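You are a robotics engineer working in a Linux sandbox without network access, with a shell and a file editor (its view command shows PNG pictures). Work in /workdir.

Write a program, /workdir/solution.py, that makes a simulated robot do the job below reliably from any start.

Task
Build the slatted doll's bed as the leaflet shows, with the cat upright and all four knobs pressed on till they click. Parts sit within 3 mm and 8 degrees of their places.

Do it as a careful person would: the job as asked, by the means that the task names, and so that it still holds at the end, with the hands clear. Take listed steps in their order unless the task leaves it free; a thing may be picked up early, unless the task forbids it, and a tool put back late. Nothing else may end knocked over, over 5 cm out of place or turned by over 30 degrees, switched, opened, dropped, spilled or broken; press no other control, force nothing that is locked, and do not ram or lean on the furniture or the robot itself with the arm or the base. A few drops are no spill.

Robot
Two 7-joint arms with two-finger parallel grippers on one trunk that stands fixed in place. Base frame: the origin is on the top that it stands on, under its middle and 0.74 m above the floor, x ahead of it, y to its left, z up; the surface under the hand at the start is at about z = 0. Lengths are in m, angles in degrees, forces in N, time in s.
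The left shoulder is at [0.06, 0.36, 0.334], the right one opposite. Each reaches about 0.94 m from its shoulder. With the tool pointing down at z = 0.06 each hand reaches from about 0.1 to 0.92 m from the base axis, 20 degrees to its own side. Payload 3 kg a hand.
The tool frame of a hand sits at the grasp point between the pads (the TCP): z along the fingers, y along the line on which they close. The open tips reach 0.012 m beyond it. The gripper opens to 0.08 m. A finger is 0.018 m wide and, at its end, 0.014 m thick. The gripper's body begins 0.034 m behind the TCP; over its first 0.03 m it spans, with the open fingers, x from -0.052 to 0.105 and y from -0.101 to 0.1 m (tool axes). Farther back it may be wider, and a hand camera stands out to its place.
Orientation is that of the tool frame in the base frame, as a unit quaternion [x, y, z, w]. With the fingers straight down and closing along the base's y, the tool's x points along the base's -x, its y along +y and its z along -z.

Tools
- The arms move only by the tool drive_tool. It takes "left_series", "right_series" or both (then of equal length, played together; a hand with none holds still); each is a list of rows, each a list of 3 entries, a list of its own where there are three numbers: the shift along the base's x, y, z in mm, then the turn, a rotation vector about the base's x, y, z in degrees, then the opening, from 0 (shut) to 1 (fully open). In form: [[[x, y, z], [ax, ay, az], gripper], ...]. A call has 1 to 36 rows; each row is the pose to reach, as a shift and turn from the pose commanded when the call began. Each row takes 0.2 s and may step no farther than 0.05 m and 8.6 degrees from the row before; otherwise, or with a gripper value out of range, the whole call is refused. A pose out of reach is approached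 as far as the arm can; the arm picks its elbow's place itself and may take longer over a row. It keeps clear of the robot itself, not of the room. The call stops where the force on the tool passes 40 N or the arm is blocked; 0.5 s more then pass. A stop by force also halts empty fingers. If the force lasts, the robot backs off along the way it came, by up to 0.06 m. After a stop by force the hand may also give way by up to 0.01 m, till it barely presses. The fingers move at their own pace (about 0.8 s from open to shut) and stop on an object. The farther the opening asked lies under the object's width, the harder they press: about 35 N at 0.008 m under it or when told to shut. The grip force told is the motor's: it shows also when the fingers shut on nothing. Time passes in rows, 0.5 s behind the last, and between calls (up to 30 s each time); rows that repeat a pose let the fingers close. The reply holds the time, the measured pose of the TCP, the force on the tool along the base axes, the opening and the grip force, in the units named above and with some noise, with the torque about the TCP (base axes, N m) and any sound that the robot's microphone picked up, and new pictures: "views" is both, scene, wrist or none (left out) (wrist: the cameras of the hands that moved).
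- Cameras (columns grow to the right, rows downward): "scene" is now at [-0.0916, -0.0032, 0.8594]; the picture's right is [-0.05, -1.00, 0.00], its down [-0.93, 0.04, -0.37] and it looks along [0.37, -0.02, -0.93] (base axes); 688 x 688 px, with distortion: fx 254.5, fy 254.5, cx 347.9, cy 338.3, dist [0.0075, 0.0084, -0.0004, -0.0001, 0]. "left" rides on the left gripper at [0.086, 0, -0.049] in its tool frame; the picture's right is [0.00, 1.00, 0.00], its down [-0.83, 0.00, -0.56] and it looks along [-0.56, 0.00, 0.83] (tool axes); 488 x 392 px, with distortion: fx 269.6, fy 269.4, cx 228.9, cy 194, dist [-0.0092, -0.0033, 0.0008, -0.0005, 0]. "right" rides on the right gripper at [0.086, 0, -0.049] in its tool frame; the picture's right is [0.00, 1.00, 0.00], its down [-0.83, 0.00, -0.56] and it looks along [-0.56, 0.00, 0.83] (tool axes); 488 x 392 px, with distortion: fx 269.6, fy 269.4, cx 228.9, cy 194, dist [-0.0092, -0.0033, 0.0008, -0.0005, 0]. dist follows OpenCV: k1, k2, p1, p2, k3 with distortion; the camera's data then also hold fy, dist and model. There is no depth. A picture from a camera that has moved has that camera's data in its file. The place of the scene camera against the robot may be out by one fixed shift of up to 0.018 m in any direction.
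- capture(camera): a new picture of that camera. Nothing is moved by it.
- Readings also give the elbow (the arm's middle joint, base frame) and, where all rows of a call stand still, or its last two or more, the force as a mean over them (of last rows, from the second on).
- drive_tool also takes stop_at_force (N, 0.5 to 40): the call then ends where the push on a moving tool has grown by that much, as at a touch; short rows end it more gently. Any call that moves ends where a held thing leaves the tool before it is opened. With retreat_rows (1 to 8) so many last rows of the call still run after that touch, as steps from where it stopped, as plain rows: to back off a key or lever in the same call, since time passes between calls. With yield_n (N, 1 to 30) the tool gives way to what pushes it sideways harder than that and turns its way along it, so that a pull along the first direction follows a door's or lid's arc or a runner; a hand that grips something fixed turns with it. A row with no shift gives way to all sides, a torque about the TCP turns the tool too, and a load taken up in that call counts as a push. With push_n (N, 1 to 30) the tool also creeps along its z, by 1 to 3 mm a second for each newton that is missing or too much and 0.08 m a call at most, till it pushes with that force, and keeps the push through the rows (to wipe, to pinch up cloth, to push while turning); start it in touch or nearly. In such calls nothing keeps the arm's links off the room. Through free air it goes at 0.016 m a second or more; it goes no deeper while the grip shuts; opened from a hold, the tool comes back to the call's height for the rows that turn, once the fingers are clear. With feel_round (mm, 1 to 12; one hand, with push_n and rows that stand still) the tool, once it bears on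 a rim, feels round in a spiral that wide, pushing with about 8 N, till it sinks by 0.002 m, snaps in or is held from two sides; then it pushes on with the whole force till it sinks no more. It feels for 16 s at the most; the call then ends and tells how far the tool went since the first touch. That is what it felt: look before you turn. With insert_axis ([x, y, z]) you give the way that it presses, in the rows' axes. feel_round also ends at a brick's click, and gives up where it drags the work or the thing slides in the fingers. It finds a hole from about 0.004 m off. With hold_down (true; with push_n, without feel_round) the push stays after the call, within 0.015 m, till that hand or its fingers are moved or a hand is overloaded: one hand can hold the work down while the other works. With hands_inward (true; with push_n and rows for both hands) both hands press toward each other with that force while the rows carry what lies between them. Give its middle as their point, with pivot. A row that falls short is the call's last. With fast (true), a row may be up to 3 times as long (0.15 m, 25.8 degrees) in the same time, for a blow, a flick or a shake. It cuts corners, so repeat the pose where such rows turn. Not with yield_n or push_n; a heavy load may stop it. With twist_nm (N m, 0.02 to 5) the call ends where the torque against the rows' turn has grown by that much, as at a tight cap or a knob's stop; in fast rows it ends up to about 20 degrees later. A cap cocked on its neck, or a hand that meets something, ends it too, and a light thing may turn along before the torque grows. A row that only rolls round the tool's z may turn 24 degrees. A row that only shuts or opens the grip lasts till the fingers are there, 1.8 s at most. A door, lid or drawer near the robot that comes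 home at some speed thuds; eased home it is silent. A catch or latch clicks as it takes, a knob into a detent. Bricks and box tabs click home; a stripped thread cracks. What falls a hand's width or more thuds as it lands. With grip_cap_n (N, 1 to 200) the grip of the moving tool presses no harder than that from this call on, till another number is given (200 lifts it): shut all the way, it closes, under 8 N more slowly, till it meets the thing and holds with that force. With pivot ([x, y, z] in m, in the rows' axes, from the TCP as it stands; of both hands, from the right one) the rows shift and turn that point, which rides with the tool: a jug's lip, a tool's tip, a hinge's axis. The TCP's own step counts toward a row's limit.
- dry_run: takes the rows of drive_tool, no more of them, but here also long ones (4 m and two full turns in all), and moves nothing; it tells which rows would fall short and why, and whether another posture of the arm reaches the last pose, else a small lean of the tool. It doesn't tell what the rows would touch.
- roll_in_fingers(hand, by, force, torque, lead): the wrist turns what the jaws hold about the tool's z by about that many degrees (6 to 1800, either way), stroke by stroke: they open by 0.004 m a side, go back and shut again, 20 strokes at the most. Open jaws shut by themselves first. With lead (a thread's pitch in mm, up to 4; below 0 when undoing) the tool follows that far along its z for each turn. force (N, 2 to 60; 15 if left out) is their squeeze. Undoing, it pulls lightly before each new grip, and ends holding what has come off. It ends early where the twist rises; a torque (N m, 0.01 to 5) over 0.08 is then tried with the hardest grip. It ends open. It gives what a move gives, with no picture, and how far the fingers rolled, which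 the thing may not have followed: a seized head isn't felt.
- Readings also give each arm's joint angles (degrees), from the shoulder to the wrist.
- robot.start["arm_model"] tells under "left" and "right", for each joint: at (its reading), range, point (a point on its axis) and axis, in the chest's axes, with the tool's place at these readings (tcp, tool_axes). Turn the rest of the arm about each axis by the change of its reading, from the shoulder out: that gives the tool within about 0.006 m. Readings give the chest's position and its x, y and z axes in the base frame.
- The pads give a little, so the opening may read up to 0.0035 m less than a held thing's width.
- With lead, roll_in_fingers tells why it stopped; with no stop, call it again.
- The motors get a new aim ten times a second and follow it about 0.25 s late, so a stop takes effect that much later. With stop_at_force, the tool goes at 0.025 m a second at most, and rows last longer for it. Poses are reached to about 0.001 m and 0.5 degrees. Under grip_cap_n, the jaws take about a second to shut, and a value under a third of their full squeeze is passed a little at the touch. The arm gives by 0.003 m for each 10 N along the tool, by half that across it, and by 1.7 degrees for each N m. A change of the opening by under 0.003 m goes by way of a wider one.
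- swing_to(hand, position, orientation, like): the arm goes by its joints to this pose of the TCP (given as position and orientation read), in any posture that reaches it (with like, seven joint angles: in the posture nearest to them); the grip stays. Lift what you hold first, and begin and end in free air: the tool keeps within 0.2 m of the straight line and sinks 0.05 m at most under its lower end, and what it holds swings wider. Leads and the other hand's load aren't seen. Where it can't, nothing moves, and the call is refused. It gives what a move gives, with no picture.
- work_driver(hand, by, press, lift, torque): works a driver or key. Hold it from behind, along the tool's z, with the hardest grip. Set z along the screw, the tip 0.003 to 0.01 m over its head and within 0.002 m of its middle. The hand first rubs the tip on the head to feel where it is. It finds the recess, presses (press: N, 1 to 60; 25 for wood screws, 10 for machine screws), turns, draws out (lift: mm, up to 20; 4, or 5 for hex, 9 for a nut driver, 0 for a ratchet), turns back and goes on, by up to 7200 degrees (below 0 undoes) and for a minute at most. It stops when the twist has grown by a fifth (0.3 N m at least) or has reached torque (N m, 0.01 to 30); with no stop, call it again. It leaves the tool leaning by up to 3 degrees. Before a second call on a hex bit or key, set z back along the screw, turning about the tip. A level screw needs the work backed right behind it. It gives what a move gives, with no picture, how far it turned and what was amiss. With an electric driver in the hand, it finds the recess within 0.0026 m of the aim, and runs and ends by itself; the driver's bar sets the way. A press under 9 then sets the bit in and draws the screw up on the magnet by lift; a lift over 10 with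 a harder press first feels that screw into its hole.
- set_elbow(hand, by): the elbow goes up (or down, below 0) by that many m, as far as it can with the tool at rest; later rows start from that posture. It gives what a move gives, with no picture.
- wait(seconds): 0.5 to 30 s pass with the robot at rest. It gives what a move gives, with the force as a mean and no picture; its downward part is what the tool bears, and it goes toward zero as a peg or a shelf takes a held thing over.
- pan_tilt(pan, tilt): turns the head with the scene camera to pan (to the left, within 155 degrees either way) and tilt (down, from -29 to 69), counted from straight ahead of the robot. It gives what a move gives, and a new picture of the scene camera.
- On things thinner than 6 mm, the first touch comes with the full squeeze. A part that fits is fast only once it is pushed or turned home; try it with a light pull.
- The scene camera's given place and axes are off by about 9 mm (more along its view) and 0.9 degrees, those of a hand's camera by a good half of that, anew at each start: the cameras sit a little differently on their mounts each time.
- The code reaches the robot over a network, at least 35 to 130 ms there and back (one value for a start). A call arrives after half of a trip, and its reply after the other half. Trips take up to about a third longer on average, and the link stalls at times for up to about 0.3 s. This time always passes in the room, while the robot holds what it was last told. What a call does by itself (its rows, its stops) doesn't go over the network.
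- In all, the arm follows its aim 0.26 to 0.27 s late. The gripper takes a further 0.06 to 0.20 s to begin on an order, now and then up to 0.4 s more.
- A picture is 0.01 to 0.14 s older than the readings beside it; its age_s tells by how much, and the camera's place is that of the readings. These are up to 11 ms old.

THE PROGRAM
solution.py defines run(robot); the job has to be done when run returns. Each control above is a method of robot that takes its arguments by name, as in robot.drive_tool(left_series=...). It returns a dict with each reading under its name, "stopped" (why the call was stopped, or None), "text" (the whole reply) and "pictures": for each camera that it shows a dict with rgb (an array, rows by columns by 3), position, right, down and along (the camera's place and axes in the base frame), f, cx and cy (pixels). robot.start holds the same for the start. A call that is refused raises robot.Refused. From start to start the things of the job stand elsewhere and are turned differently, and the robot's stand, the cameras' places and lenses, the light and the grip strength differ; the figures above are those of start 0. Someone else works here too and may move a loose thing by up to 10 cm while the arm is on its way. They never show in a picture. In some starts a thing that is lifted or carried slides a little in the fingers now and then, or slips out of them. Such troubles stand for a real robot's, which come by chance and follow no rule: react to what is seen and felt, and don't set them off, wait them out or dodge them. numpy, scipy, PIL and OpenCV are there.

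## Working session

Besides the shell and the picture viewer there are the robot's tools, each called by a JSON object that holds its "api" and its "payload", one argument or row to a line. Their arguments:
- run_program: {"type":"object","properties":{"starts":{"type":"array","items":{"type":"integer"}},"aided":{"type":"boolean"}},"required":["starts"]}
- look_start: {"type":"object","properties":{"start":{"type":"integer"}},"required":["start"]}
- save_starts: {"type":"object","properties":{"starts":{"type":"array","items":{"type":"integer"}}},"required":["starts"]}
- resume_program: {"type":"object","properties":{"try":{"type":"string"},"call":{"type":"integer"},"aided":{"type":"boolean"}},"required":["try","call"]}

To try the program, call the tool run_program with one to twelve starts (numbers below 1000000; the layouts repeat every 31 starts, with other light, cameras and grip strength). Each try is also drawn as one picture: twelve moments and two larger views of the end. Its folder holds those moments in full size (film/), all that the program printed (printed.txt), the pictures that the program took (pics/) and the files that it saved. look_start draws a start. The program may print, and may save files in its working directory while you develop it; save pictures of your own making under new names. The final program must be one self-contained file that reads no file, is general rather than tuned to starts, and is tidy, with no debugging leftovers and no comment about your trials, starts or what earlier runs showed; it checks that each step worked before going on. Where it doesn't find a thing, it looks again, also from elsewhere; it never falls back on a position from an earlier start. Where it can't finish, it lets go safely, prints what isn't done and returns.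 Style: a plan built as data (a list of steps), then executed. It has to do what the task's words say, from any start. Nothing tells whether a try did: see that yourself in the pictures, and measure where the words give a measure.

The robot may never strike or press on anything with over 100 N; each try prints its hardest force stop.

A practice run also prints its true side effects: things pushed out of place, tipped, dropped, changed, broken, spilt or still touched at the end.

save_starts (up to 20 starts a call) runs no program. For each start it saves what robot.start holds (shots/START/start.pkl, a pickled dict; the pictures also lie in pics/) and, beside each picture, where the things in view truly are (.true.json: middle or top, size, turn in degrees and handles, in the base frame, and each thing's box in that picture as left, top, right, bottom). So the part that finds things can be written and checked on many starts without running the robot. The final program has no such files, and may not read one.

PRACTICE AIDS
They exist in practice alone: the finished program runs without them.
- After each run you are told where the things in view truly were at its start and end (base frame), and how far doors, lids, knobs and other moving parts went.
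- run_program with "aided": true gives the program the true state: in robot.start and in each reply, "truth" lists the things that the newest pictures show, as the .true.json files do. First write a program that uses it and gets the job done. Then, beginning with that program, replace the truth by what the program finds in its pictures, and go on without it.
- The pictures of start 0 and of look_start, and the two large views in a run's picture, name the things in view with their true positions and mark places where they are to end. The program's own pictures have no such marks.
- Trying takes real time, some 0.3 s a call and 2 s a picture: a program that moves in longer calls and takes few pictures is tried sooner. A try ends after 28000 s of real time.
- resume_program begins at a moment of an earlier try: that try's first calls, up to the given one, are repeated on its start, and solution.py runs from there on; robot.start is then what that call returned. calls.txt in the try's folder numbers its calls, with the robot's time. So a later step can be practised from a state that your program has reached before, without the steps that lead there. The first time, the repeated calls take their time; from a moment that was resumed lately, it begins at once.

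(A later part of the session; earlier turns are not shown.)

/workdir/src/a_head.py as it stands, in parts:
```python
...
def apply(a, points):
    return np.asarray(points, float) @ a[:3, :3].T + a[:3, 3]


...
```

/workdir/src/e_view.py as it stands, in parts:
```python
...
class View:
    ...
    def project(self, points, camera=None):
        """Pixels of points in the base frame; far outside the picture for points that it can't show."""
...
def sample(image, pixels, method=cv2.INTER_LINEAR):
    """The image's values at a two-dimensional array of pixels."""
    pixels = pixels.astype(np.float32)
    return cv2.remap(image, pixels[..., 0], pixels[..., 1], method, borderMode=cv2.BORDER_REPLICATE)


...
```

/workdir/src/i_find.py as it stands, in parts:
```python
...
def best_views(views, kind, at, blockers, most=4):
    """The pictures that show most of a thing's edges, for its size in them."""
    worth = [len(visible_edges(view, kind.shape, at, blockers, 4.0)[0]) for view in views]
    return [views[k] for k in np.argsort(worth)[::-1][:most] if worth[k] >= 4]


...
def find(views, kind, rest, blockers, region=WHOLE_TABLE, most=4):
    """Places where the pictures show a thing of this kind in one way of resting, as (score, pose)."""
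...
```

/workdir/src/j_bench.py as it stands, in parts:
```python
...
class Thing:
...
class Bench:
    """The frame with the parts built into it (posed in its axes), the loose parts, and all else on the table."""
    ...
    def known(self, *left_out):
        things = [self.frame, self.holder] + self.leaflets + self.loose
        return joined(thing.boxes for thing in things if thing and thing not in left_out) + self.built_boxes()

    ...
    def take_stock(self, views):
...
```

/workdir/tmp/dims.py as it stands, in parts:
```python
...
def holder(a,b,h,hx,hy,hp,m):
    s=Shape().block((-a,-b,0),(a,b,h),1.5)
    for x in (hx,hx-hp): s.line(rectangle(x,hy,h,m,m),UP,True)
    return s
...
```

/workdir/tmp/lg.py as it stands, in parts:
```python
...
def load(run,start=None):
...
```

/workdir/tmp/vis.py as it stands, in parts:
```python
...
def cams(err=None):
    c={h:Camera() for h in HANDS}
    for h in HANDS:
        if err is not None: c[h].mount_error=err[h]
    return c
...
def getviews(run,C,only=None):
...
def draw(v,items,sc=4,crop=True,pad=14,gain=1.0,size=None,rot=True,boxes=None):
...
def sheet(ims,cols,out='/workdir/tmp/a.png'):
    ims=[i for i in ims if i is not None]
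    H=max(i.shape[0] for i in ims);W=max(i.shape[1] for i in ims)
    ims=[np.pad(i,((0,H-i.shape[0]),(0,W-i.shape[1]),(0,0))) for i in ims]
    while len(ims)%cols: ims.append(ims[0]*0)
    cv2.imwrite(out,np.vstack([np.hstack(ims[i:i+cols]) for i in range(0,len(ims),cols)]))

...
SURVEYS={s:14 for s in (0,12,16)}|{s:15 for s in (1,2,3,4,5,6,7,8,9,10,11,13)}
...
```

```bash
cd /workdir && cat src/f_reach.py src/g_rig.py src/h_calibrate.py
```

```text
# ---------------------------------------------------------------- where an arm can be, and its ways

PARKED = np.array([-55.0, -35, 0, 125, 0, 90, -45])
ARM_MARGIN, BODY_MARGIN, TRAVEL_MARGIN = 0.012, 0.012, 0.015


class Arm:
    """One arm among obstacles, with the jaws at some opening and perhaps a load (boxes in the tool's axes)."""

    def __init__(self, hand, things, other_arm, opening=0.08, load=Boxes()):
        self.hand, self.things, self.opening, self.load = hand, things + TABLE, opening, load
        self.foreign = MAST + PEDESTAL.moved(shift(*SHOULDER[OTHER[hand]][:2])) + other_arm
        self.body = self.foreign + PEDESTAL.moved(shift(*SHOULDER[hand][:2]))

    def hand_room(self, tools):
        """For tool poses, the least room from the hand and its load to the things and to the robot's body."""
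        tools = np.reshape(tools, (-1, 4, 4))
        boxes = (hand_boxes(self.opening) + self.load).moved(tools)
        return tuple(gaps(boxes, others).reshape(len(tools), -1).min(1) for others in (self.things, self.body))

    def links_free(self, joints):
        """Which rows of joint angles keep the links clear of everything."""
        poses = link_poses(self.hand, joints)
        free = np.ones(len(poses), bool)
        around = self.things.grown(ARM_MARGIN)
        for k, link in LINKS.items():
            others = around + (self.foreign if k < 4 else self.body).grown(BODY_MARGIN)
            free[free] = gaps(link.moved(poses[free, k]), others, 0.001).reshape(-1, len(link)).min(1) > 0
        for k in (0, 2):
            palm = (PALM + WRIST).moved(np.linalg.inv(poses[free, k]) @ poses[free, 6])
            free[free] = gaps(palm, LINKS[k]).reshape(-1, len(PALM + WRIST)).min(1) > BODY_MARGIN
        return free

    def posture(self, tool, near=None, limit=12.0):
        """The easiest free posture for a tool pose and its strain; with near, one that is also close to that."""
        rows = postures(self.hand, tool, 3.0)
        costs = strain(rows) + (0 if near is None else (((rows - near) / 25) ** 2).sum(1))
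        order = np.argsort(costs)[:(costs < limit).sum()]
        for some in (order[:1], order[1:40]):
            free = some[self.links_free(rows[some])] if len(some) else some
            if len(free):
                return rows[free[0]], float(costs[free[0]])
        return None, np.inf

    def column(self, tool, joints, rise):
        """Postures along a straight shift of the tool, 3 cm apart at most, or None where the arm can't follow."""
        rows = [joints]
        count = int(np.ceil(np.linalg.norm(rise) / 0.03))
        for k in range(1, count + 1):
            rows.append(self.posture(shift(*np.multiply(rise, k / count)) @ tool, rows[-1], 14.0)[0])
            if rows[-1] is None or np.abs(rows[-1] - rows[-2]).max() > 25:
                return None
        return rows

    def clear(self, start, end):
        """Whether the even turn of all joints from one posture to another is free."""
        rows = np.linspace(start, end, int(np.abs(end - start) @ [0.8, 0.8, 0.5, 0.5, 0.3, 0.3, 0.15] / 1.2) + 3)
        things, body = self.hand_room(link_poses(self.hand, rows)[:, 6])
        for room, margin in ((things, TRAVEL_MARGIN), (body, BODY_MARGIN)):
            if room.min() < min(margin, max(min(room[0], room[-1]) - 0.001, 0.002)):
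                return False
        return bool(self.links_free(rows[1:-1]).all())

    def ladder(self, joints):
        """Postures that take the tool up from a posture in steps, as far as the arm gets."""
        rungs, tool = [joints], tool_pose(self.hand, joints)
        outward = unit((tool[:3, 3] - SHOULDER[self.hand]) * [1, 1, 0])
        while tool[2, 3] < 0.42:
            for aside in (0, 0.04, -0.04):
                higher = shift(*(outward * aside + [0, 0, 0.06])) @ tool
                rung = self.posture(higher, rungs[-1], 25.0)[0]
                if rung is not None and self.clear(rungs[-1], rung):
                    rungs, tool = rungs + [rung], higher
                    break
            else:
                break
        return rungs

    def way(self, start, end):
        """Postures to swing through, from the one after start to end; None if there is no free way."""
        if self.clear(start, end):
            return [end]
        up, down = self.ladder(start), self.ladder(end)
        for i, j in sorted(itertools.product(range(len(up)), range(len(down))), key=lambda p: sum(p) + max(p)):
            if abs(up[i][0] - down[j][0]) + i + j and self.clear(up[i], down[j]):
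                return self.straightened(up[:i + 1] + down[j::-1])
        for share, lean, bend in itertools.product((0.5, 0.0, 1.0), (-20, 10, -45), (110, 80)):
            high = np.array([up[-1][0] + share * (down[-1][0] - up[-1][0]), lean, 0, bend, 0, 70,
                             (up[-1][6] + down[-1][6]) / 2])
            if self.clear(up[-1], high) and self.clear(high, down[-1]):
                return self.straightened(up + [high] + down[::-1])
        return None

    def straightened(self, rows):
        out, i = [], 0
        while i < len(rows) - 1:
            i = next(j for j in range(len(rows) - 1, i, -1) if j == i + 1 or self.clear(rows[i], rows[j]))
            out.append(rows[i])
        return out


def camera_pose(target, distance, azimuth, lean):
    """The tool pose from which its camera looks at a point: toward the azimuth, leaning from straight down."""
    camera = shift(*target) @ turn("z", azimuth) @ turn("y", -lean) @ DOWN @ turn("z", 90) @ shift(z=-distance)
    return camera @ inverse(MOUNT)


# ---------------------------------------------------------------- driving the robot

class Dropped(Trouble):
    """What a hand held has left it."""


class Rig:
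    """The robot's calls, with the last readings and what each hand holds."""

    def __init__(self, robot):
        self.robot, self.reading = robot, robot.start
        self.jaws = {hand: min(self.width(hand), 0.08) for hand in HANDS}
        self.holding = dict.fromkeys(HANDS)
        self.cameras = {hand: Camera() for hand in HANDS}

    def tool(self, hand):
        return pose(self.reading[f"{hand}_position"], Rotation.from_quat(self.reading[f"{hand}_orientation"]).as_matrix())

    def joints(self, hand):
        return np.array(self.reading[f"{hand}_joint angles"], float)

    def width(self, hand):
        return float(self.reading[f"{hand}_grip_width"])

    def boxes(self, hand):
        return arm_boxes(hand, self.joints(hand)) + hand_boxes(self.width(hand)).moved(self.tool(hand))

    def heard(self, sound):
        return any(line.startswith("heard") and sound in line for line in self.reading["text"].splitlines())

    def call(self, name, **arguments):
        try:
            self.reading = getattr(self.robot, name)(**arguments)
        except self.robot.Refused as refusal:
            raise Trouble(f"{name} was refused: {refusal}") from None
        for hand, width in self.holding.items():
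            if width is not None and self.width(hand) < width - max(0.003, 0.25 * width):
                self.holding[hand] = None
                raise Dropped(hand)
        return self.reading["stopped"]

    def view(self, hand):
        body = MAST + PEDESTALS + self.boxes(OTHER[hand]) + finger_boxes(self.width(hand)).moved(self.tool(hand))
        return View(self.robot.capture(camera=hand)["pictures"][hand], self.cameras[hand], self.tool(hand), body)

    def place_tool(self, hand, tool, like=None):
        """Swings to a pose; for a pose close by, this sets the tool more exactly than rows do."""
        like = self.joints(hand) if like is None else like
        stopped = self.call("swing_to", hand=hand, position=tool[:3, 3].tolist(), like=like.tolist(),
                            orientation=Rotation.from_matrix(tool[:3, :3]).as_quat().tolist())
        if stopped or apart(self.tool(hand), tool)[0] > 0.006:
            raise Trouble(f"the {hand} arm did not get there ({stopped})")

    def swing(self, hand, joints, tool=None):
        """Turns all joints evenly, in pieces short enough for the tool to go nearly straight."""
        start = self.joints(hand)
        points = link_poses(hand, np.linspace(start, joints, 9))[:, 6, :3, 3]
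        bow = np.linalg.norm(points - np.linspace(points[0], points[-1], 9), axis=1).max()
        if bow > 0.12 or points[:, 2].min() < min(points[0, 2], points[-1, 2]) - 0.03:
            self.swing(hand, (start + joints) / 2)
            self.swing(hand, joints, tool)
        else:
            self.place_tool(hand, tool_pose(hand, joints) if tool is None else tool, joints)

    def rows(self, hand, shifts, turns=None, **options):
        """Plays shifts (m) and turns (degrees) from the pose at hand; tells why they were stopped, if they were."""
        turns = np.zeros((len(shifts), 3)) if turns is None else turns
        rows = [[(np.asarray(step) / MM).tolist(), np.asarray(spin, float).tolist(), self.jaws[hand] / 0.08]
                for step, spin in zip(shifts, turns)]
        return self.call("drive_tool", **{f"{hand}_series": rows}, **options)

    def slide(self, hand, offset, pace=0.012, **options):
        """Goes straight by an offset, at a pace in m per row."""
        count = int(np.clip(np.ceil(np.linalg.norm(offset) / pace), 1, 35))
        return self.rows(hand, np.outer(np.minimum(np.arange(1, count + 2) / count, 1), offset), **options)

    def set_jaws(self, hand, opening):
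        self.jaws[hand] = float(np.clip(opening, 0, 0.08))
        if opening > 0:
            self.holding[hand] = None
        self.rows(hand, np.zeros((1, 3)))


# ---------------------------------------------------------------- calibrating the cameras on the bed frame

MOUNT_SPREAD = [0.003, 0.003, 0.006, 0.007, 0.007, 0.007]
LEVEL_SPREAD = [0.004, 0.004, 0.05]


def on_level(at, values):
    """A pose slid over the level by two values and turned about its own upright by a third."""
    return shift(*values[:2]) @ pose(at[:3, 3], axes_about(2, values[2]) @ at[:3, :3])


def sight_frame(view, frame, blockers):
    """Where the frame seems to be in one picture, for a camera that may sit a centimetre off; and how sure that is."""
    away, score = unit(frame[:3, 3] - view.camera[:3, 3]), 0.0
    for depths, reach, turn_reach in ((np.arange(-3, 4) * 0.007, 0.02, 2.0), (np.arange(-2, 3) * 0.002, 0.003, 0.6)):
        frame, score = max((search([view], FRAME.shape, shift(*away * depth) @ frame, blockers, reach, turn_reach)
                            for depth in depths), key=lambda found: found[1])
    return frame, score


def calibrate(views, frame, blockers):
    """Finds how the cameras sit on their mounts, and the frame's pose, from pictures of the frame."""
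    sightings = []
    for view in views:
        if len(visible_edges(view, FRAME.shape, frame, blockers, 12.0)[0]) > 25:
            seen_at, score = sight_frame(view, frame, blockers)
            points = visible_edges(view, FRAME.shape, seen_at, blockers, 12.0)[0]
            if score > 0.3:
                sightings.append((view, points, view.project(apply(seen_at, points))))
    cameras = list(dict.fromkeys(view.source for view, _, _ in sightings))
    if not cameras:
        return frame, 0.0
    spread = np.array(LEVEL_SPREAD + MOUNT_SPREAD * len(cameras))
    guess = np.zeros(len(spread))

    def model(values):
        errors = dict(zip(cameras, (guess + values)[3:].reshape(-1, 6)))
        return [(view, view.nominal @ twist(errors[view.source]), FRAME.shape, on_level(frame, guess + values), blockers)
                for view, _, _ in sightings]

    def misses(scaled):
        return np.concatenate([scaled * 3] + [
            (view.project(apply(at, points), camera) - pixels).ravel()
            for (view, camera, _, at, _), (_, points, pixels) in zip(model(scaled * spread), sightings)])

    guess = spread * least_squares(misses, guess, loss="soft_l1").x
    values, covariance, agreement = fit(model, spread, (3.0, 2.0, 1.5, 1.5))
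    for camera, error in zip(cameras, (guess + values)[3:].reshape(-1, 6)):
        camera.mount_error = error
    return on_level(frame, guess + values), agreement
```

```bash
cd /workdir && cat src/i_find.py src/j_bench.py tmp/s1.py tmp/dev_log.py
```

```text
# ---------------------------------------------------------------- finding things in pictures

CELL = 0.0025
WHOLE_TABLE = np.array([[-0.12, -0.85], [0.75, 1.1]])
SURE = 0.45


def overhead(views, paint, height, region, blockers):
    """A map of a level: how much of the paint the pictures show at each cell, and how many of them show the cell."""
    xs, ys = (np.arange(low, high, CELL) for low, high in region.T)
    votes, count = np.zeros((2, len(xs), len(ys)), np.float32)
    corners = np.stack(np.meshgrid(region[0, 0] + CELL * (np.arange(len(xs) // 4 + 1) * 4 + 1.5),
                                   region[0, 1] + CELL * (np.arange(len(ys) // 4 + 1) * 4 + 1.5), height,
                                   indexing="ij"), -1)[:, :, 0]
    for view in views:
        pixels = cv2.resize(np.float32(view.project(corners)), None, fx=4, fy=4)[:len(xs), :len(ys)]
        shown = cv2.remap(view.uncovered(blockers), pixels, None, cv2.INTER_LINEAR)
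        votes += shown * sample(likeness(view.colours, paint), pixels)
        count += shown
    return votes, count


def footprint(shape, at):
    """A mask of the cells that a shape covers from above, about its middle."""
    size = int(shape.radius / CELL) + 5
    mask = np.zeros((2 * size + 1,) * 2, np.uint8)
    pieces = shape.hulls or np.split(shape.corners, len(shape.boxes))
    for piece in pieces:
        cells = ((piece - shape.middle) @ at[:2, :3].T / CELL + size)[:, ::-1]
        cv2.fillConvexPoly(mask, cv2.convexHull((cells * 16).astype(np.int32)), 1, shift=4)
    return mask


def proposals(views, kind, rest, region, blockers, most):
    """The poses, in one way of resting, at which patches of the kind's paint have its outline."""
    middle = apply(rest, kind.shape.middle)
    votes, count = overhead(views, kind.paint, middle[2] + 0.2 * (middle[2] - rest_height(kind, rest)), region, blockers)
    share = votes / (count + 0.3)
    lever = np.linalg.norm((apply(rest, kind.shape.corners) - middle)[:, :2], axis=1).max()
    period = 360 / kind.alike if abs(rest[2, 2]) > 0.9 else 360
    yaws = np.arange(0, period, min(30.0, np.degrees(0.011 / lever)))
    best, best_yaw = np.zeros((2,) + share.shape, np.float32)
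    for yaw in yaws:
        mask = footprint(kind.shape, turn("z", yaw) @ rest)
        inner = cv2.erode(mask, np.ones((2, 2))) if mask.sum() > 60 else mask
        ring = cv2.dilate(mask, np.ones((7, 7))) - cv2.dilate(mask, np.ones((3, 3)))
        match = cv2.filter2D(share, -1, np.float32(inner / inner.sum() - 0.8 * ring / ring.sum()))
        best_yaw[match > best] = yaw
        best = np.maximum(best, match)
    cells = np.argwhere((best == ndimage.maximum_filter(best, 9)) & (best > max(0.17, 0.3 * best.max())))
    cells = sorted(cells, key=lambda cell: -best[tuple(cell)])[:most]
    flips = (0, 180) if period > 180 else (0,)
    return [shift(*region[0] + CELL * cell) @ turn("z", best_yaw[tuple(cell)] + flip) @ shift(*-middle[:2]) @ rest
            for cell in cells for flip in flips]


def rest_height(kind, at):
    return apply(at, np.concatenate(kind.shape.hulls or [kind.shape.corners]))[:, 2].min()


def paint_share(views, kind, at, blockers):
    """How much of a thing that the pictures can show has its paint, and how many pictures' worth they show."""
    cores = kind.shape.cores
    sizes = cores.half.prod(1)
    random = np.random.default_rng(0)
    which = random.choice(len(cores), 60, p=sizes / sizes.sum())
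    points = apply(at, cores.where[which, :3, 3] + random.uniform(-1, 1, (60, 3)) * np.maximum(cores.half[which] - 0.002, 0))
    shares = [np.zeros(0)]
    for view in views:
        pixels = view.project(points)
        shown = view.inside(pixels) & ~hidden(points, view.camera[:3, 3], view.body + blockers)
        shares.append(likeness(sample(view.colours, pixels[None])[0], kind.paint)[shown])
    shares = np.concatenate(shares)
    return float(shares.sum() / (len(shares) + 3)), len(shares) / len(points)


def best_views(views, kind, at, blockers, most=4):
    """The pictures that show most of a thing's edges, for its size in them."""
    worth = [len(visible_edges(view, kind.shape, at, blockers, 4.0)[0]) for view in views]
    return [views[k] for k in np.argsort(worth)[::-1][:most] if worth[k] >= 4]


def follow(views, kind, at, blockers, reach=0.006, turn_reach=6.0):
    """Fixes a resting thing that is about at a pose. Gives its pose and how well the pictures bear it out (0 to 1)."""
    views = best_views(views, kind, at, blockers)
    if not views:
        return at, 0.0
    turns = kind.alike < ROUND or abs(at[2, 2]) < 0.9
    at = search(views, kind.shape, at, blockers, reach, turn_reach * turns)[0]
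    spread = np.multiply(LEVEL_SPREAD, [1, 1, max(turns, 1e-3)])
    values, _, agreement = fit(lambda v: [(view, view.camera, kind.shape, on_level(at, v), blockers) for view in views], spread)
    at = on_level(at, values)
    painted = paint_share(views, kind, at, blockers)[0] if kind.paint else 1.0
    return at, agreement * min(1.0, 0.3 + painted)


def find(views, kind, rest, blockers, region=WHOLE_TABLE, most=4):
    """Places where the pictures show a thing of this kind in one way of resting, as (score, pose)."""
    found = []
    for guess in proposals(views, kind, rest, region, blockers, most):
        lever = np.linalg.norm(np.ptp(apply(guess, kind.shape.corners)[:, :2], axis=0)) / 2
        at, score = follow(views, kind, guess, blockers, 0.006, min(45.0, np.degrees(0.014 / lever)))
        found.append((score, at))
    return distinct(kind, found)


def distinct(kind, found):
    """The surest first, and none that takes the room of a surer one."""
    kept, cores = [], kind.shape.cores
    for score, at in sorted(found, key=lambda item: -item[0]):
        if all(gaps(cores.moved(at), cores.moved(other)).min() > -0.002 for _, other in kept):
            kept.append((score, at))
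    return kept


def find_leaflets(views):
    """The leaflets that stand along the far side of the table."""
    def best(at, *reaches):
        some = best_views(views, LEAFLET, at, Boxes(), 4)
        return search(some, LEAFLET.shape, at, Boxes(), *reaches, doubt=100) if some else (at, 0.0)

    def apart_from(found, distance):
        kept = []
        for at, score in sorted(found, key=lambda item: -item[1]):
            if all(np.abs(at[:2, 3] - other[:2, 3]).max() > distance for other, _ in kept):
                kept.append((at, score))
        return kept

    rough = [best(shift(x, y), 0.055, 5.0, 0.007) for x in (0.47, 0.56, 0.65) for y in np.arange(-0.9, 1.0, 0.1)]
    exact = [best(at, 0.014, 2.0, 0.002) for at, _ in apart_from(rough, 0.015)[:12]]
    print('leaflets', [(at[:2, 3].round(3).tolist(), round(score, 2)) for at, score in apart_from(exact, 0.015)[:6]]) if VERBOSE else 0  #DEV
    return [at for at, score in apart_from(exact, 0.4) if score > 0.25]


def find_clutter(views, known):
    """Boxes over whatever else lies on the table: low ones over small patches, tall ones over wide patches."""
    votes, count = overhead(views, "table", 0.015, WHOLE_TABLE, known.grown(0.002))
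    mask = cv2.morphologyEx(np.uint8((votes < 0.25 * count) & (count > 0.9)), cv2.MORPH_OPEN, np.ones((3, 3)))
    boxes = []
    for outline in cv2.findContours(mask, cv2.RETR_EXTERNAL, cv2.CHAIN_APPROX_SIMPLE)[0]:
        middle, size, angle = cv2.minAreaRect(np.ascontiguousarray(outline[..., ::-1]))
        height = 0.17 if min(size) * CELL > 0.05 else 0.032
        at = shift(*WHOLE_TABLE[0] + CELL * np.array(middle), height / 2) @ turn("z", angle)
        boxes.append(Boxes(at, ((size[0] + 1) * CELL / 2, (size[1] + 1) * CELL / 2, height / 2)))
    return joined(boxes)


# ---------------------------------------------------------------- what is known of the work top

KIT = {PANEL: 1, TALL_POST: 2, SLAT: 4, HEAD_RAIL: 1, LATH: 5, FOOT_RAIL: 1, SHORT_POST: 2, CAP: 2, BALL: 2}


class Thing:
    def __init__(self, kind, at):
        self.kind, self.at = kind, at

    @property
    def boxes(self):
        return self.kind.shape.boxes.moved(self.at)

    @property
    def middle(self):
        return apply(self.at, self.kind.shape.middle)


class Bench:
    """The frame with the parts built into it (posed in its axes), the loose parts, and all else on the table."""

    def __init__(self):
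        self.frame, self.holder, self.leaflets = None, None, []
        self.built, self.loose, self.clutter, self.bounds = [], [], Boxes(), Boxes()

    def built_boxes(self):
        return joined(part.boxes for part in self.built).moved(self.frame.at) if self.frame else Boxes()

    def known(self, *left_out):
        things = [self.frame, self.holder] + self.leaflets + self.loose
        return joined(thing.boxes for thing in things if thing and thing not in left_out) + self.built_boxes()

    def obstacles(self, *left_out):
        return self.known(*left_out) + self.clutter + self.bounds

    def lacking(self, kind):
        return KIT[kind] - sum(part.kind is kind for part in self.built + self.loose)

    def find_holder(self, views):
        """The holder is taken the way round in which its sockets hold the most."""
        def filled(at):
            return sum(paint_share(views, kind, at @ socket, Boxes())[0] for kind in SOCKETS for socket in SOCKETS[kind])

        guesses = proposals(views, HOLDER, HOLDER.rests[0], WHOLE_TABLE, self.known(), 3)
        if guesses:
            at = max(guesses, key=filled)
            content = joined(kind.shape.boxes.moved(at @ socket) for kind in SOCKETS for socket in SOCKETS[kind])
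            at, score = follow(views, HOLDER, at, self.known() + content, 0.012, 5.0)
            print('holder', round(score, 2), round(filled(at), 1)) if VERBOSE else 0  #DEV
            self.holder = Thing(HOLDER, at) if score > 0.3 else None

    def find_in_holder(self, views):
        expected = [Thing(kind, self.holder.at @ socket) for kind in SOCKETS for socket in SOCKETS[kind]]
        for part in expected:
            others = self.known() + joined(other.boxes for other in expected if other is not part)
            if self.lacking(part.kind) and all(np.linalg.norm(part.middle - o.middle) > 0.02 for o in self.loose):
                at, score = follow(views, part.kind, part.at, others, 0.003, 5.0)
                print(part.kind.name, round(score, 2), (at - part.at)[:2, 3] * 1e3) if VERBOSE else 0  #DEV
                if score > SURE:
                    self.loose.append(Thing(part.kind, at))

    def find_loose(self, views, kind, region=WHOLE_TABLE):
        """Adds the parts of a kind that are lacking, as far as the pictures show them."""
        wanted, found = self.lacking(kind), []
        for rest in kind.rests if wanted else ():
            found = distinct(kind, found + find(views, kind, rest, self.known(), region, wanted + 2))
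            if sum(score > 0.8 for score, _ in found) >= wanted and kind.alike != ROUND:
                break
        print(kind.name, [(round(s, 2), round(a[2, 2], 1)) for s, a in found[:wanted + 2]]) if VERBOSE and wanted else 0  #DEV
        self.loose += [Thing(kind, at) for score, at in found[:wanted] if score > SURE]

    def take_stock(self, views):
        self.leaflets = [Thing(LEAFLET, at) for at in find_leaflets(views)]
        self.find_holder(views)
        if self.holder:
            self.find_in_holder(views)
        for kind in KIT:
            self.find_loose(views, kind)
        self.clutter = find_clutter(views, self.known())

def other_boxes(rig,hand): return rig.boxes(OTHER[hand])
def go(rig,hand,tool,things,joints=None):
    arm=Arm(hand,things,other_boxes(rig,hand))
    if joints is None: joints,c=arm.posture(tool)
    if joints is None: return False
    if min(r.min() for r in arm.hand_room(tool_pose(hand,joints)))<0.012: return False
    way=arm.way(rig.joints(hand),joints)
    if way is None: print('no way',hand); return False
    try:
        for q in way: rig.swing(hand,q)
    except Trouble as e:
        print(e,q.round()); return False
    return True
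def run(robot):
    rig=Rig(robot); things=box((-400,-2000,0),(1200,2000,150))+box((500,-2000,0),(1200,2000,290))
    for h in HANDS:
        rig.slide(h,[0,0,max(0,0.37-rig.tool(h)[2,3])+0.001],0.04)
    for h in HANDS: go(rig,h,None,things,PARKED)
    truth=robot.capture(camera='scene')['truth']
    truth=truth['things'] if isinstance(truth,dict) else truth
    f=[t for t in truth+list(robot.start['truth']) if 'doll bed frame' in t['name']][0]
    c=np.array(f['centre'])*[1,1,2]
    for h in HANDS:
        away,back={'left':((.1,.4,.7),(.85,.55,.25)),'right':((-.5,-.2),(-.05,-.35,-.62))}[h]
        for x,ys,az,lean in ((.26,away,0,15),(.45,back,180,22)):
            for y in ys:
                d=0.42/np.cos(np.radians(lean)); tx=x+np.cos(np.radians(az))*d*np.sin(np.radians(lean))
                if go(rig,h,camera_pose((tx,y,0),d,az,lean),things): rig.view(h)
                else: print('skip',h,x,y)
        n=0
        for az,dist,lean in ((0,.27,12),(90,.21,28),(180,.27,12),(270,.21,28)):
            for da,dl in ((0,0),(25,0),(-25,0),(0,12),(45,10),(-45,10),(0,-10)):
                if go(rig,h,camera_pose(c,dist,az+da,lean+dl),things): rig.view(h); n+=1; break
        print(h,'calib views',n,rig.reading['t'])
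        go(rig,h,None,things,PARKED)


# ---- dev logging
import pickle as _pickle, time as _time
class _Log:
    def __init__(self, robot):
        self._r = robot; self.start = robot.start; self.Refused = robot.Refused
        self._f = open('log.pkl', 'wb'); self._n = 0
        _pickle.dump(('start', {}, robot.start), self._f); self._f.flush()
    def __getattr__(self, name):
        fn = getattr(self._r, name)
        def call(**kw):
            try:
                out = fn(**kw)
            except self.Refused as e:
                _pickle.dump((name, kw, {'refused': str(e)}), self._f); self._f.flush()
                raise
            self._n += 1
            _pickle.dump((name, kw, out), self._f); self._f.flush()
            return out
        return call
_run = run
def run(robot):
    return _run(_Log(robot))
```

```bash
cd /workdir && cat tmp/vis.py tmp/lg.py tmp/f4.py tmp/f5.py; ls runs | tail -30
```

```text
import sys; sys.path.insert(0,'/workdir/tmp')
from lg import *
import glob
exec(''.join(open(f).read() for f in sorted(glob.glob('/workdir/src/[a-y]_*.py'))))
ERR0={'left':np.array([.58,-1.27,-3.13,6.15,6.29,2.37])*1e-3,'right':np.array([3.28,2.08,-2.14,8.83,3.01,0])*1e-3,'scene':np.zeros(6)}
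def cams(err=None):
    c={h:Camera() for h in HANDS}
    for h in HANDS:
        if err is not None: c[h].mount_error=err[h]
    return c
def rtool(r,h): return pose(r[h+'_position'],Rotation.from_quat(r[h+'_orientation']).as_matrix())
def getviews(run,C,only=None):
    V=[];last=None
    for i,(n,kw,r) in enumerate(load(run)):
        if 'left_position' in r: last=r
        if n!='capture' or (only is not None and not only(i,len(V))): continue
        for h,p in r.get('pictures',{}).items():
            if h=='scene': continue
            o=OTHER[h]; q=last[o+'_joint angles']
            body=MAST+PEDESTALS+arm_boxes(o,q)+hand_boxes(last[o+'_grip_width']).moved(rtool(last,o))+finger_boxes(last[h+'_grip_width']).moved(rtool(last,h))
            v=View(p,C[h],rtool(last,h),body); v.name=h; v.rgb=p['rgb']; v.call=i; v.r=last; V.append(v)
    return V
def draw(v,items,sc=4,crop=True,pad=14,gain=1.0,size=None,rot=True,boxes=None):
    im=cv2.resize(np.clip(v.rgb[...,::-1]*gain,0,255).astype('u1'),None,fx=sc,fy=sc,interpolation=cv2.INTER_CUBIC); allp=[]
    for it in items:
        shape,at=it[:2]; bl=it[2] if len(it)>2 else Boxes()
        P,uv,n=visible_edges(v,shape,at,bl); allp.append(uv)
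        for u in uv: cv2.circle(im,tuple(int(round(c*4)) for c in (u+0.5)*sc-0.5),4,(0,0,255),-1,cv2.LINE_AA,2)
    for w,h in (zip(boxes.where,boxes.half+boxes.skin[:,None]) if boxes is not None else ()):
        if (apply(inverse(v.camera),apply(w,CORNERS*h))[:,2]<0.02).any(): continue
        c=(v.project(apply(w,CORNERS*h))+0.5)*sc-0.5
        for i in range(8):
            for b in (1,2,4):
                if not i&b: cv2.line(im,tuple(int(a) for a in c[i]),tuple(int(a) for a in c[i|b]),(0,255,0),1,cv2.LINE_AA)
    if crop:
        allp=np.concatenate(allp)
        if len(allp)==0: return None
        lo=np.maximum(allp.min(0)-pad,0)*sc; hi=(allp.max(0)+pad)*sc
        im=im[int(lo[1]):int(hi[1]),int(lo[0]):int(hi[0])]
    if size: 
        k=size/max(im.shape[:2]); im=cv2.resize(im,None,fx=k,fy=k,interpolation=cv2.INTER_AREA if k<1 else cv2.INTER_CUBIC)
    return np.ascontiguousarray(im[::-1,::-1]) if rot and v.name!='scene' else im
def sheet(ims,cols,out='/workdir/tmp/a.png'):
    ims=[i for i in ims if i is not None]
    H=max(i.shape[0] for i in ims);W=max(i.shape[1] for i in ims)
    ims=[np.pad(i,((0,H-i.shape[0]),(0,W-i.shape[1]),(0,0))) for i in ims]
    while len(ims)%cols: ims.append(ims[0]*0)
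    cv2.imwrite(out,np.vstack([np.hstack(ims[i:i+cols]) for i in range(0,len(ims),cols)]))

KIND={'doll bed frame':FRAME,'bed lath':LATH,'headboard slat':SLAT,'footboard panel':PANEL,'tall bed post':TALL_POST,'short bed post':SHORT_POST,'head rail':HEAD_RAIL,'foot rail':FOOT_RAIL,'ball knob':BALL,'flat knob':CAP,'slat holder':HOLDER}
def truth_of(run):
    out=[]
    for n,kw,r in load(run):
        for t in r.get('truth') or []:
            if not any(t['name']==o['name'] and np.linalg.norm(np.subtract(t['centre'],o['centre']))<0.01 for o in out): out.append(t)
    return out
def true_pose(t):
    k=KIND[t['name']]; return shift(*t['centre'][:2])@turn('z',t['yaw'])
SURVEYS={s:14 for s in (0,12,16)}|{s:15 for s in (1,2,3,4,5,6,7,8,9,10,11,13)}
def zero(): return {k:np.zeros(6) for k in ERR0}
import pickle,sys,numpy as np,glob
sys.path.insert(0,'/workdir')
np.set_printoptions(precision=4,suppress=True,linewidth=170)
def rundir(run,start=None):
    return sorted(glob.glob(f'/workdir/runs/{int(run):03d}_*' if start is None else f'/workdir/runs/{int(run):03d}_start{start}'))[0]
def load(run,start=None):
    if isinstance(run,tuple): run,start=run
    out=[]
    with open(rundir(run,start)+'/log.pkl','rb') as f:
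        while True:
            try: out.append(pickle.load(f))
            except Exception: break
    return out
from vis import *
import vis,time
np.set_printoptions(precision=1)
cal=pickle.load(open('cal.pkl','rb')); vis.VERBOSE=int(sys.argv[1])
def plan_view(B,extra=Boxes(),sc=700):
    im=np.full((int(.9*sc),int(1.9*sc),3),255,'u1')
    def poly(bx,c):
        for w,h in zip(bx.where,bx.half+bx.skin[:,None]):
            p=apply(w,CORNERS*h); cv2.polylines(im,[cv2.convexHull(np.int32(np.c_[1.1-p[:,1],.75-p[:,0]]*sc))],True,c,1)
    poly(B.known(),(0,0,0)); poly(B.clutter,(0,0,255)); poly(MAST+PEDESTALS,(180,180,180)); poly(extra,(255,0,0))
    return im
ims=[]
for s in map(int,sys.argv[2:]):
    F0,err,T=cal[s]; C=cams(); V=[v for v in getviews((SURVEYS[s],s),C) if v.nominal[2,3]>0.4]
    t=time.time(); F,a=calibrate(V,find(V,FRAME,FRAME.rests[0],Boxes(),most=1)[0][1],Boxes())
    B=Bench(); B.frame=Thing(FRAME,F); B.take_stock(V)
    e=[min([np.linalg.norm(p.middle-t['centre'])*1e3 for p in B.loose+[B.frame] if p.kind is KIND[t['name']]]+[999]) for t in T if t['name'] in KIND and KIND[t['name']] is not HOLDER]
    print(s,'cal',round(a,2),'lack',{k.name:B.lacking(k) for k in KIT if B.lacking(k)},'maxerr',np.sort(e)[-3:],'t',round(time.time()-t,1))
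    ims.append(plan_view(B,sc=480)); cv2.putText(ims[-1],str(s),(5,25),0,.8,(0,0,255),2)
sheet(ims,2)
from vis import *
import vis,time
cal=pickle.load(open('cal.pkl','rb')); s=int(sys.argv[1]); kind=eval(sys.argv[2])
F0,err,T=cal[s]; C=cams(err); V=[v for v in getviews((SURVEYS[s],s),C) if v.nominal[2,3]>0.4]
B=Bench(); B.frame=Thing(FRAME,F0); B.take_stock(V); B.loose=[p for p in B.loose if p.kind is not kind]; K=B.known()
ims=[]
for rest in kind.rests[:2]:
    for sc,at in find(V,kind,rest,K,most=4)[:3]:
        vs=best_views(V,kind,at,K); print(round(sc,2),at[:3,3].round(3),paint_share(vs,kind,at,K))
        row=[draw(v,[(kind.shape,at,K)],sc=6,size=230,gain=1.3) for v in vs]; ims+=row+[row[0]*0]*(4-len(row))
sheet(ims,8)
004_start0
005_start0
006_start0
007_start0
008_start0
009_start0
009_start1
009_start2
009_start3
009_start4
009_start5
010_start0
011_start0
012_start0
013_start0
014_start0
014_start12
014_start16
015_start1
015_start10
015_start11
015_start13
015_start2
015_start3
015_start4
015_start5
015_start6
015_start7
015_start8
015_start9
```

View /workdir/start0/pics/000_scene.png

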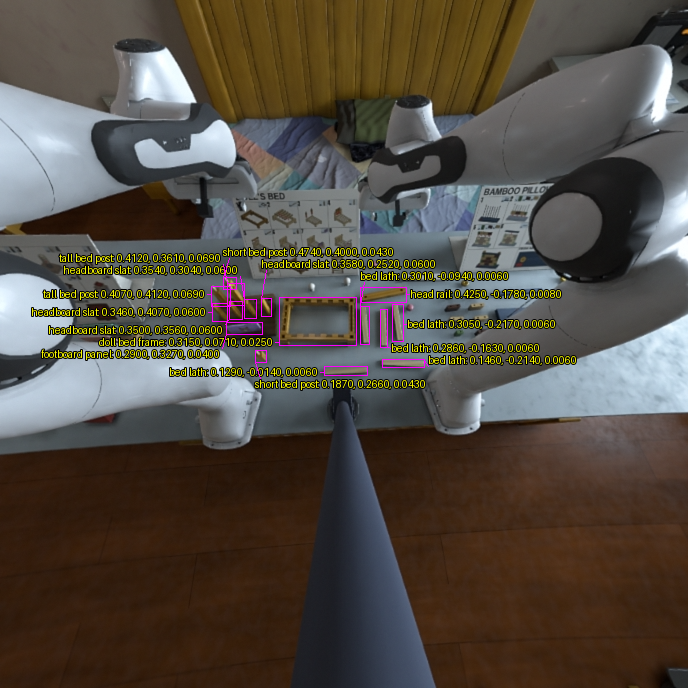

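```bash
cd /workdir/tmp && time python f4.py 0 0 1 2 3 4 5 6 7 2>&1 | tail -20 & 
cd /workdir/tmp && sleep 1 && python - <<'E'
import pickle
cal=pickle.load(open('cal.pkl','rb'))
for s,(F,e,T) in cal.items():
    from collections import Counter
    print(s,dict(Counter(t['name'] for t in T)))
    break
print(T[0])
E
wait
```

```text
0 {'doll bed frame': 1, 'bed lath': 5, 'headboard slat': 4, 'footboard panel': 1, 'tall bed post': 2, 'head rail': 1, 'short bed post': 2}
{'name': 'doll bed frame', 'centre': [0.315, 0.071, 0.025], 'size': [0.26, 0.17, 0.05], 'yaw': -93.0, 'tilt': 0, 'foot_top_z': [0.0, 0.05]}
0 cal 0.95 lack {} maxerr [1.3 1.3 1.5] t 16.2
1 cal 0.98 lack {} maxerr [1.2 1.4 1.7] t 14.2
2 cal 0.97 lack {} maxerr [1.3 1.3 1.4] t 17.7
3 cal 0.9 lack {} maxerr [0.8 0.9 1.4] t 15.5
4 cal 0.91 lack {} maxerr [0.8 1.  1.2] t 15.1
5 cal 0.97 lack {} maxerr [1.2 1.2 1.4] t 17.7
6 cal 0.91 lack {} maxerr [0.9 1.1 1.2] t 10.8
7 cal 0.95 lack {} maxerr [1.  1.1 1.4] t 11.5
real	2m0.046s
user	2m0.949s
sys	0m1.325s
```

View /workdir/tmp/a.png

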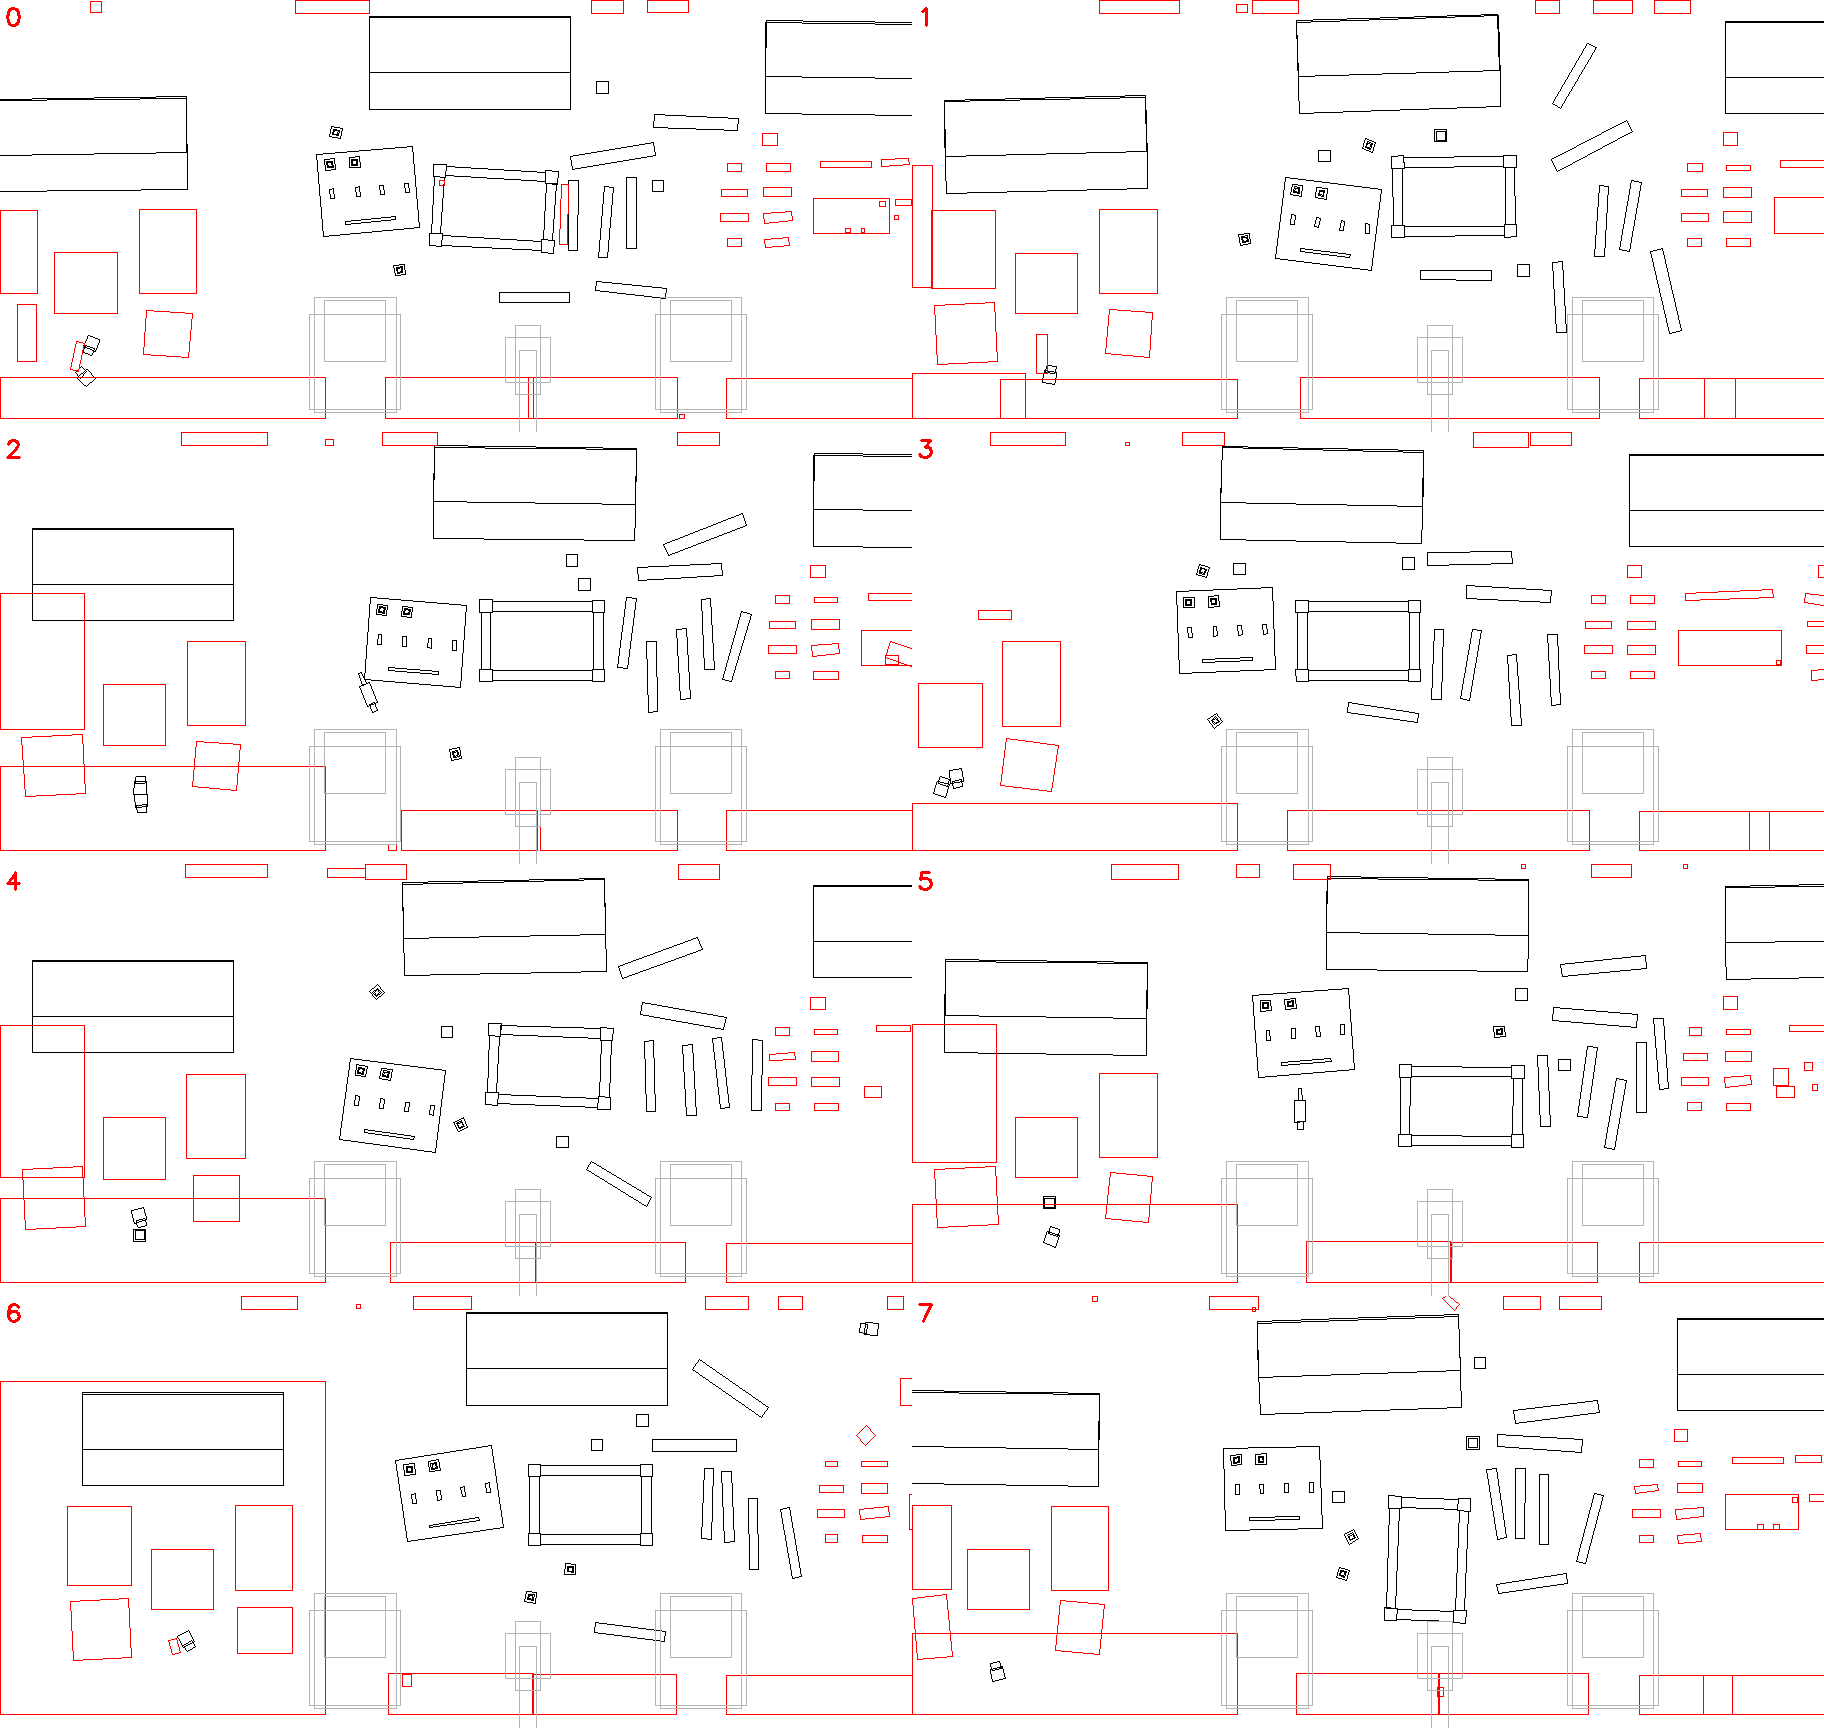

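```bash
cd /workdir/tmp && cat > f6.py <<'E'
from vis import *
import vis,time
np.set_printoptions(precision=2)
cal=pickle.load(open('cal.pkl','rb'))
out={};ims=[]
for s in map(int,sys.argv[1:]):
    F0,err,T=cal[s]; C=cams(err); V=[v for v in getviews((SURVEYS[s],s),C) if v.nominal[2,3]>0.4]
    B=Bench(); B.frame=Thing(FRAME,F0); B.take_stock(V); B.loose=[p for p in B.loose if p.kind is not BALL]; K=B.known()
    c=find(V,BALL,BALL.rests[0],K,np.array([[.08,-.55],[.7,.7]]),most=6)[:2]
    out[s]=([(p.kind.name,p.at) for p in B.loose]+[('ball knob',a) for _,a in c],[l.at for l in B.leaflets],B.holder.at)
    for sc,at in c:
        vs=best_views(V,BALL,at,K); cols=[]
        pts=apply(at,np.array([0,0,.021])+np.random.default_rng(0).normal(size=(40,3))*.004)
        for v in vs: cols.append(sample(v.colours,v.project(pts)[None])[0])
        cols=np.concatenate(cols)
        print(s,round(sc,2),at[:2,3],len(vs),np.percentile(cols,[10,50,90],axis=0).T.ravel())
        ims+=[draw(v,[],sc=1,crop=False,rot=False)[max(0,int(v.project(at[:3,3]+[0,0,.017])[1])-20):,max(0,int(v.project(at[:3,3]+[0,0,.017])[0])-20):][:40,:40] for v in (vs+vs)[:2]]
pickle.dump(out,open('stock%s.pkl'%sys.argv[1],'wb'))
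sheet([cv2.resize(i,None,fx=3,fy=3,interpolation=cv2.INTER_CUBIC) for i in ims],8,'/workdir/tmp/b%s.png'%sys.argv[1])
E
(python f6.py 0 1 2 3 4 5 6 7 > f6a.txt & python f6.py 8 9 10 11 12 13 16 > f6b.txt; wait); cat f6a.txt f6b.txt; python - <<'E'
import cv2,numpy as np
a,b=cv2.imread('/workdir/tmp/b0.png'),cv2.imread('/workdir/tmp/b8.png'); cv2.imwrite('/workdir/tmp/a.png',np.vstack([a,b]))
E
```

```text
0 0.45 [ 0.49 -0.04] 4 [ 0.13  0.18  0.34 -0.27 -0.13 -0.08 -0.61  0.23  1.36]
0 0.42 [0.47 0.1 ] 4 [ 0.09  0.13  0.33 -0.25 -0.09 -0.05 -0.3   0.94  1.64]
1 0.51 [ 0.47 -0.  ] 4 [-0.03  0.19  0.36 -0.33 -0.13  0.03  0.05  0.52  0.97]
1 0.43 [0.47 0.1 ] 4 [-0.09  0.06  0.33 -0.29 -0.04  0.09  0.13  0.61  1.04]
2 0.51 [ 0.18 -0.03] 4 [ 0.07  0.25  0.42 -0.32 -0.18 -0.04 -0.02  0.46  1.21]
2 0.49 [0.46 0.23] 4 [ 0.    0.13  0.36 -0.3  -0.07  0.    0.03  0.72  1.12]
3 0.54 [0.43 0.24] 4 [ 0.08  0.24  0.34 -0.24 -0.14 -0.06 -0.39  0.17  1.09]
3 0.52 [0.48 0.12] 4 [ 0.07  0.17  0.31 -0.19 -0.12 -0.06 -0.24  0.39  1.25]
4 0.54 [ 0.47 -0.12] 4 [ 0.07  0.16  0.4  -0.27 -0.11 -0.04 -0.28  0.58  1.3 ]
4 0.48 [0.19 0.01] 4 [ 0.06  0.19  0.42 -0.3  -0.13 -0.04 -0.12  0.67  1.44]
5 0.63 [ 0.4  -0.03] 4 [ 0.13  0.2   0.28 -0.22 -0.14 -0.09 -0.35  0.33  0.94]
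5 0.57 [ 0.48 -0.12] 4 [ 0.13  0.17  0.26 -0.2  -0.12 -0.09 -0.3   0.67  1.35]
6 0.64 [0.54 0.19] 4 [ 0.03  0.08  0.25 -0.2  -0.05 -0.01  0.36  0.9   1.19]
6 0.54 [ 0.47 -0.05] 4 [ 0.06  0.18  0.33 -0.29 -0.14 -0.03  0.04  0.52  1.37]
7 0.49 [ 0.44 -0.07] 4 [ 0.12  0.21  0.31 -0.19 -0.14 -0.09 -0.66  0.03  1.19]
7 0.45 [0.47 0.37] 4 [ 0.09  0.19  0.43 -0.36 -0.14 -0.05 -0.21  0.75  1.68]
8 0.69 [0.44 0.17] 4 [ 0.09  0.14  0.22 -0.18 -0.09 -0.04 -0.14  0.52  1.03]
8 0.69 [0.46 0.43] 4 [ 0.1   0.14  0.2  -0.15 -0.11 -0.06  0.19  0.62  1.14]
9 0.69 [0.39 0.31] 4 [ 0.09  0.17  0.33 -0.26 -0.12 -0.04  0.04  0.59  1.19]
9 0.61 [ 0.48 -0.11] 4 [ 0.12  0.16  0.32 -0.23 -0.11 -0.06 -0.1   0.71  1.33]
10 0.8 [0.48 0.34] 4 [ 0.01  0.12  0.23 -0.13 -0.1  -0.07  0.21  0.64  0.8 ]
10 0.76 [0.47 0.27] 4 [ 0.04  0.16  0.25 -0.16 -0.11 -0.07  0.24  0.65  0.83]
11 0.59 [0.4  0.44] 4 [ 0.07  0.12  0.31 -0.22 -0.08 -0.05  0.18  1.01  1.4 ]
11 0.58 [0.46 0.34] 4 [ 0.08  0.15  0.33 -0.21 -0.1  -0.06 -0.17  0.63  1.33]
12 0.79 [0.31 0.7 ] 4 [ 0.13  0.17  0.3  -0.21 -0.13 -0.1   0.17  0.5   0.86]
12 0.42 [ 0.47 -0.06] 4 [ 0.18  0.21  0.22 -0.15 -0.14 -0.11  0.03  0.38  0.6 ]
13 0.53 [ 0.4  -0.09] 4 [-0.01  0.15  0.42 -0.32 -0.11 -0.01 -0.1   0.71  1.2 ]
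13 0.5 [0.39 0.04] 4 [-0.02  0.14  0.43 -0.36 -0.1   0.    0.08  0.7   1.2 ]
16 0.66 [ 0.29 -0.18] 4 [ 0.06  0.11  0.31 -0.15 -0.08 -0.03  0.16  0.9   1.31]
16 0.56 [ 0.23 -0.15] 4 [ 0.06  0.18  0.35 -0.18 -0.11 -0.03 -0.02  0.63  1.4 ]
```

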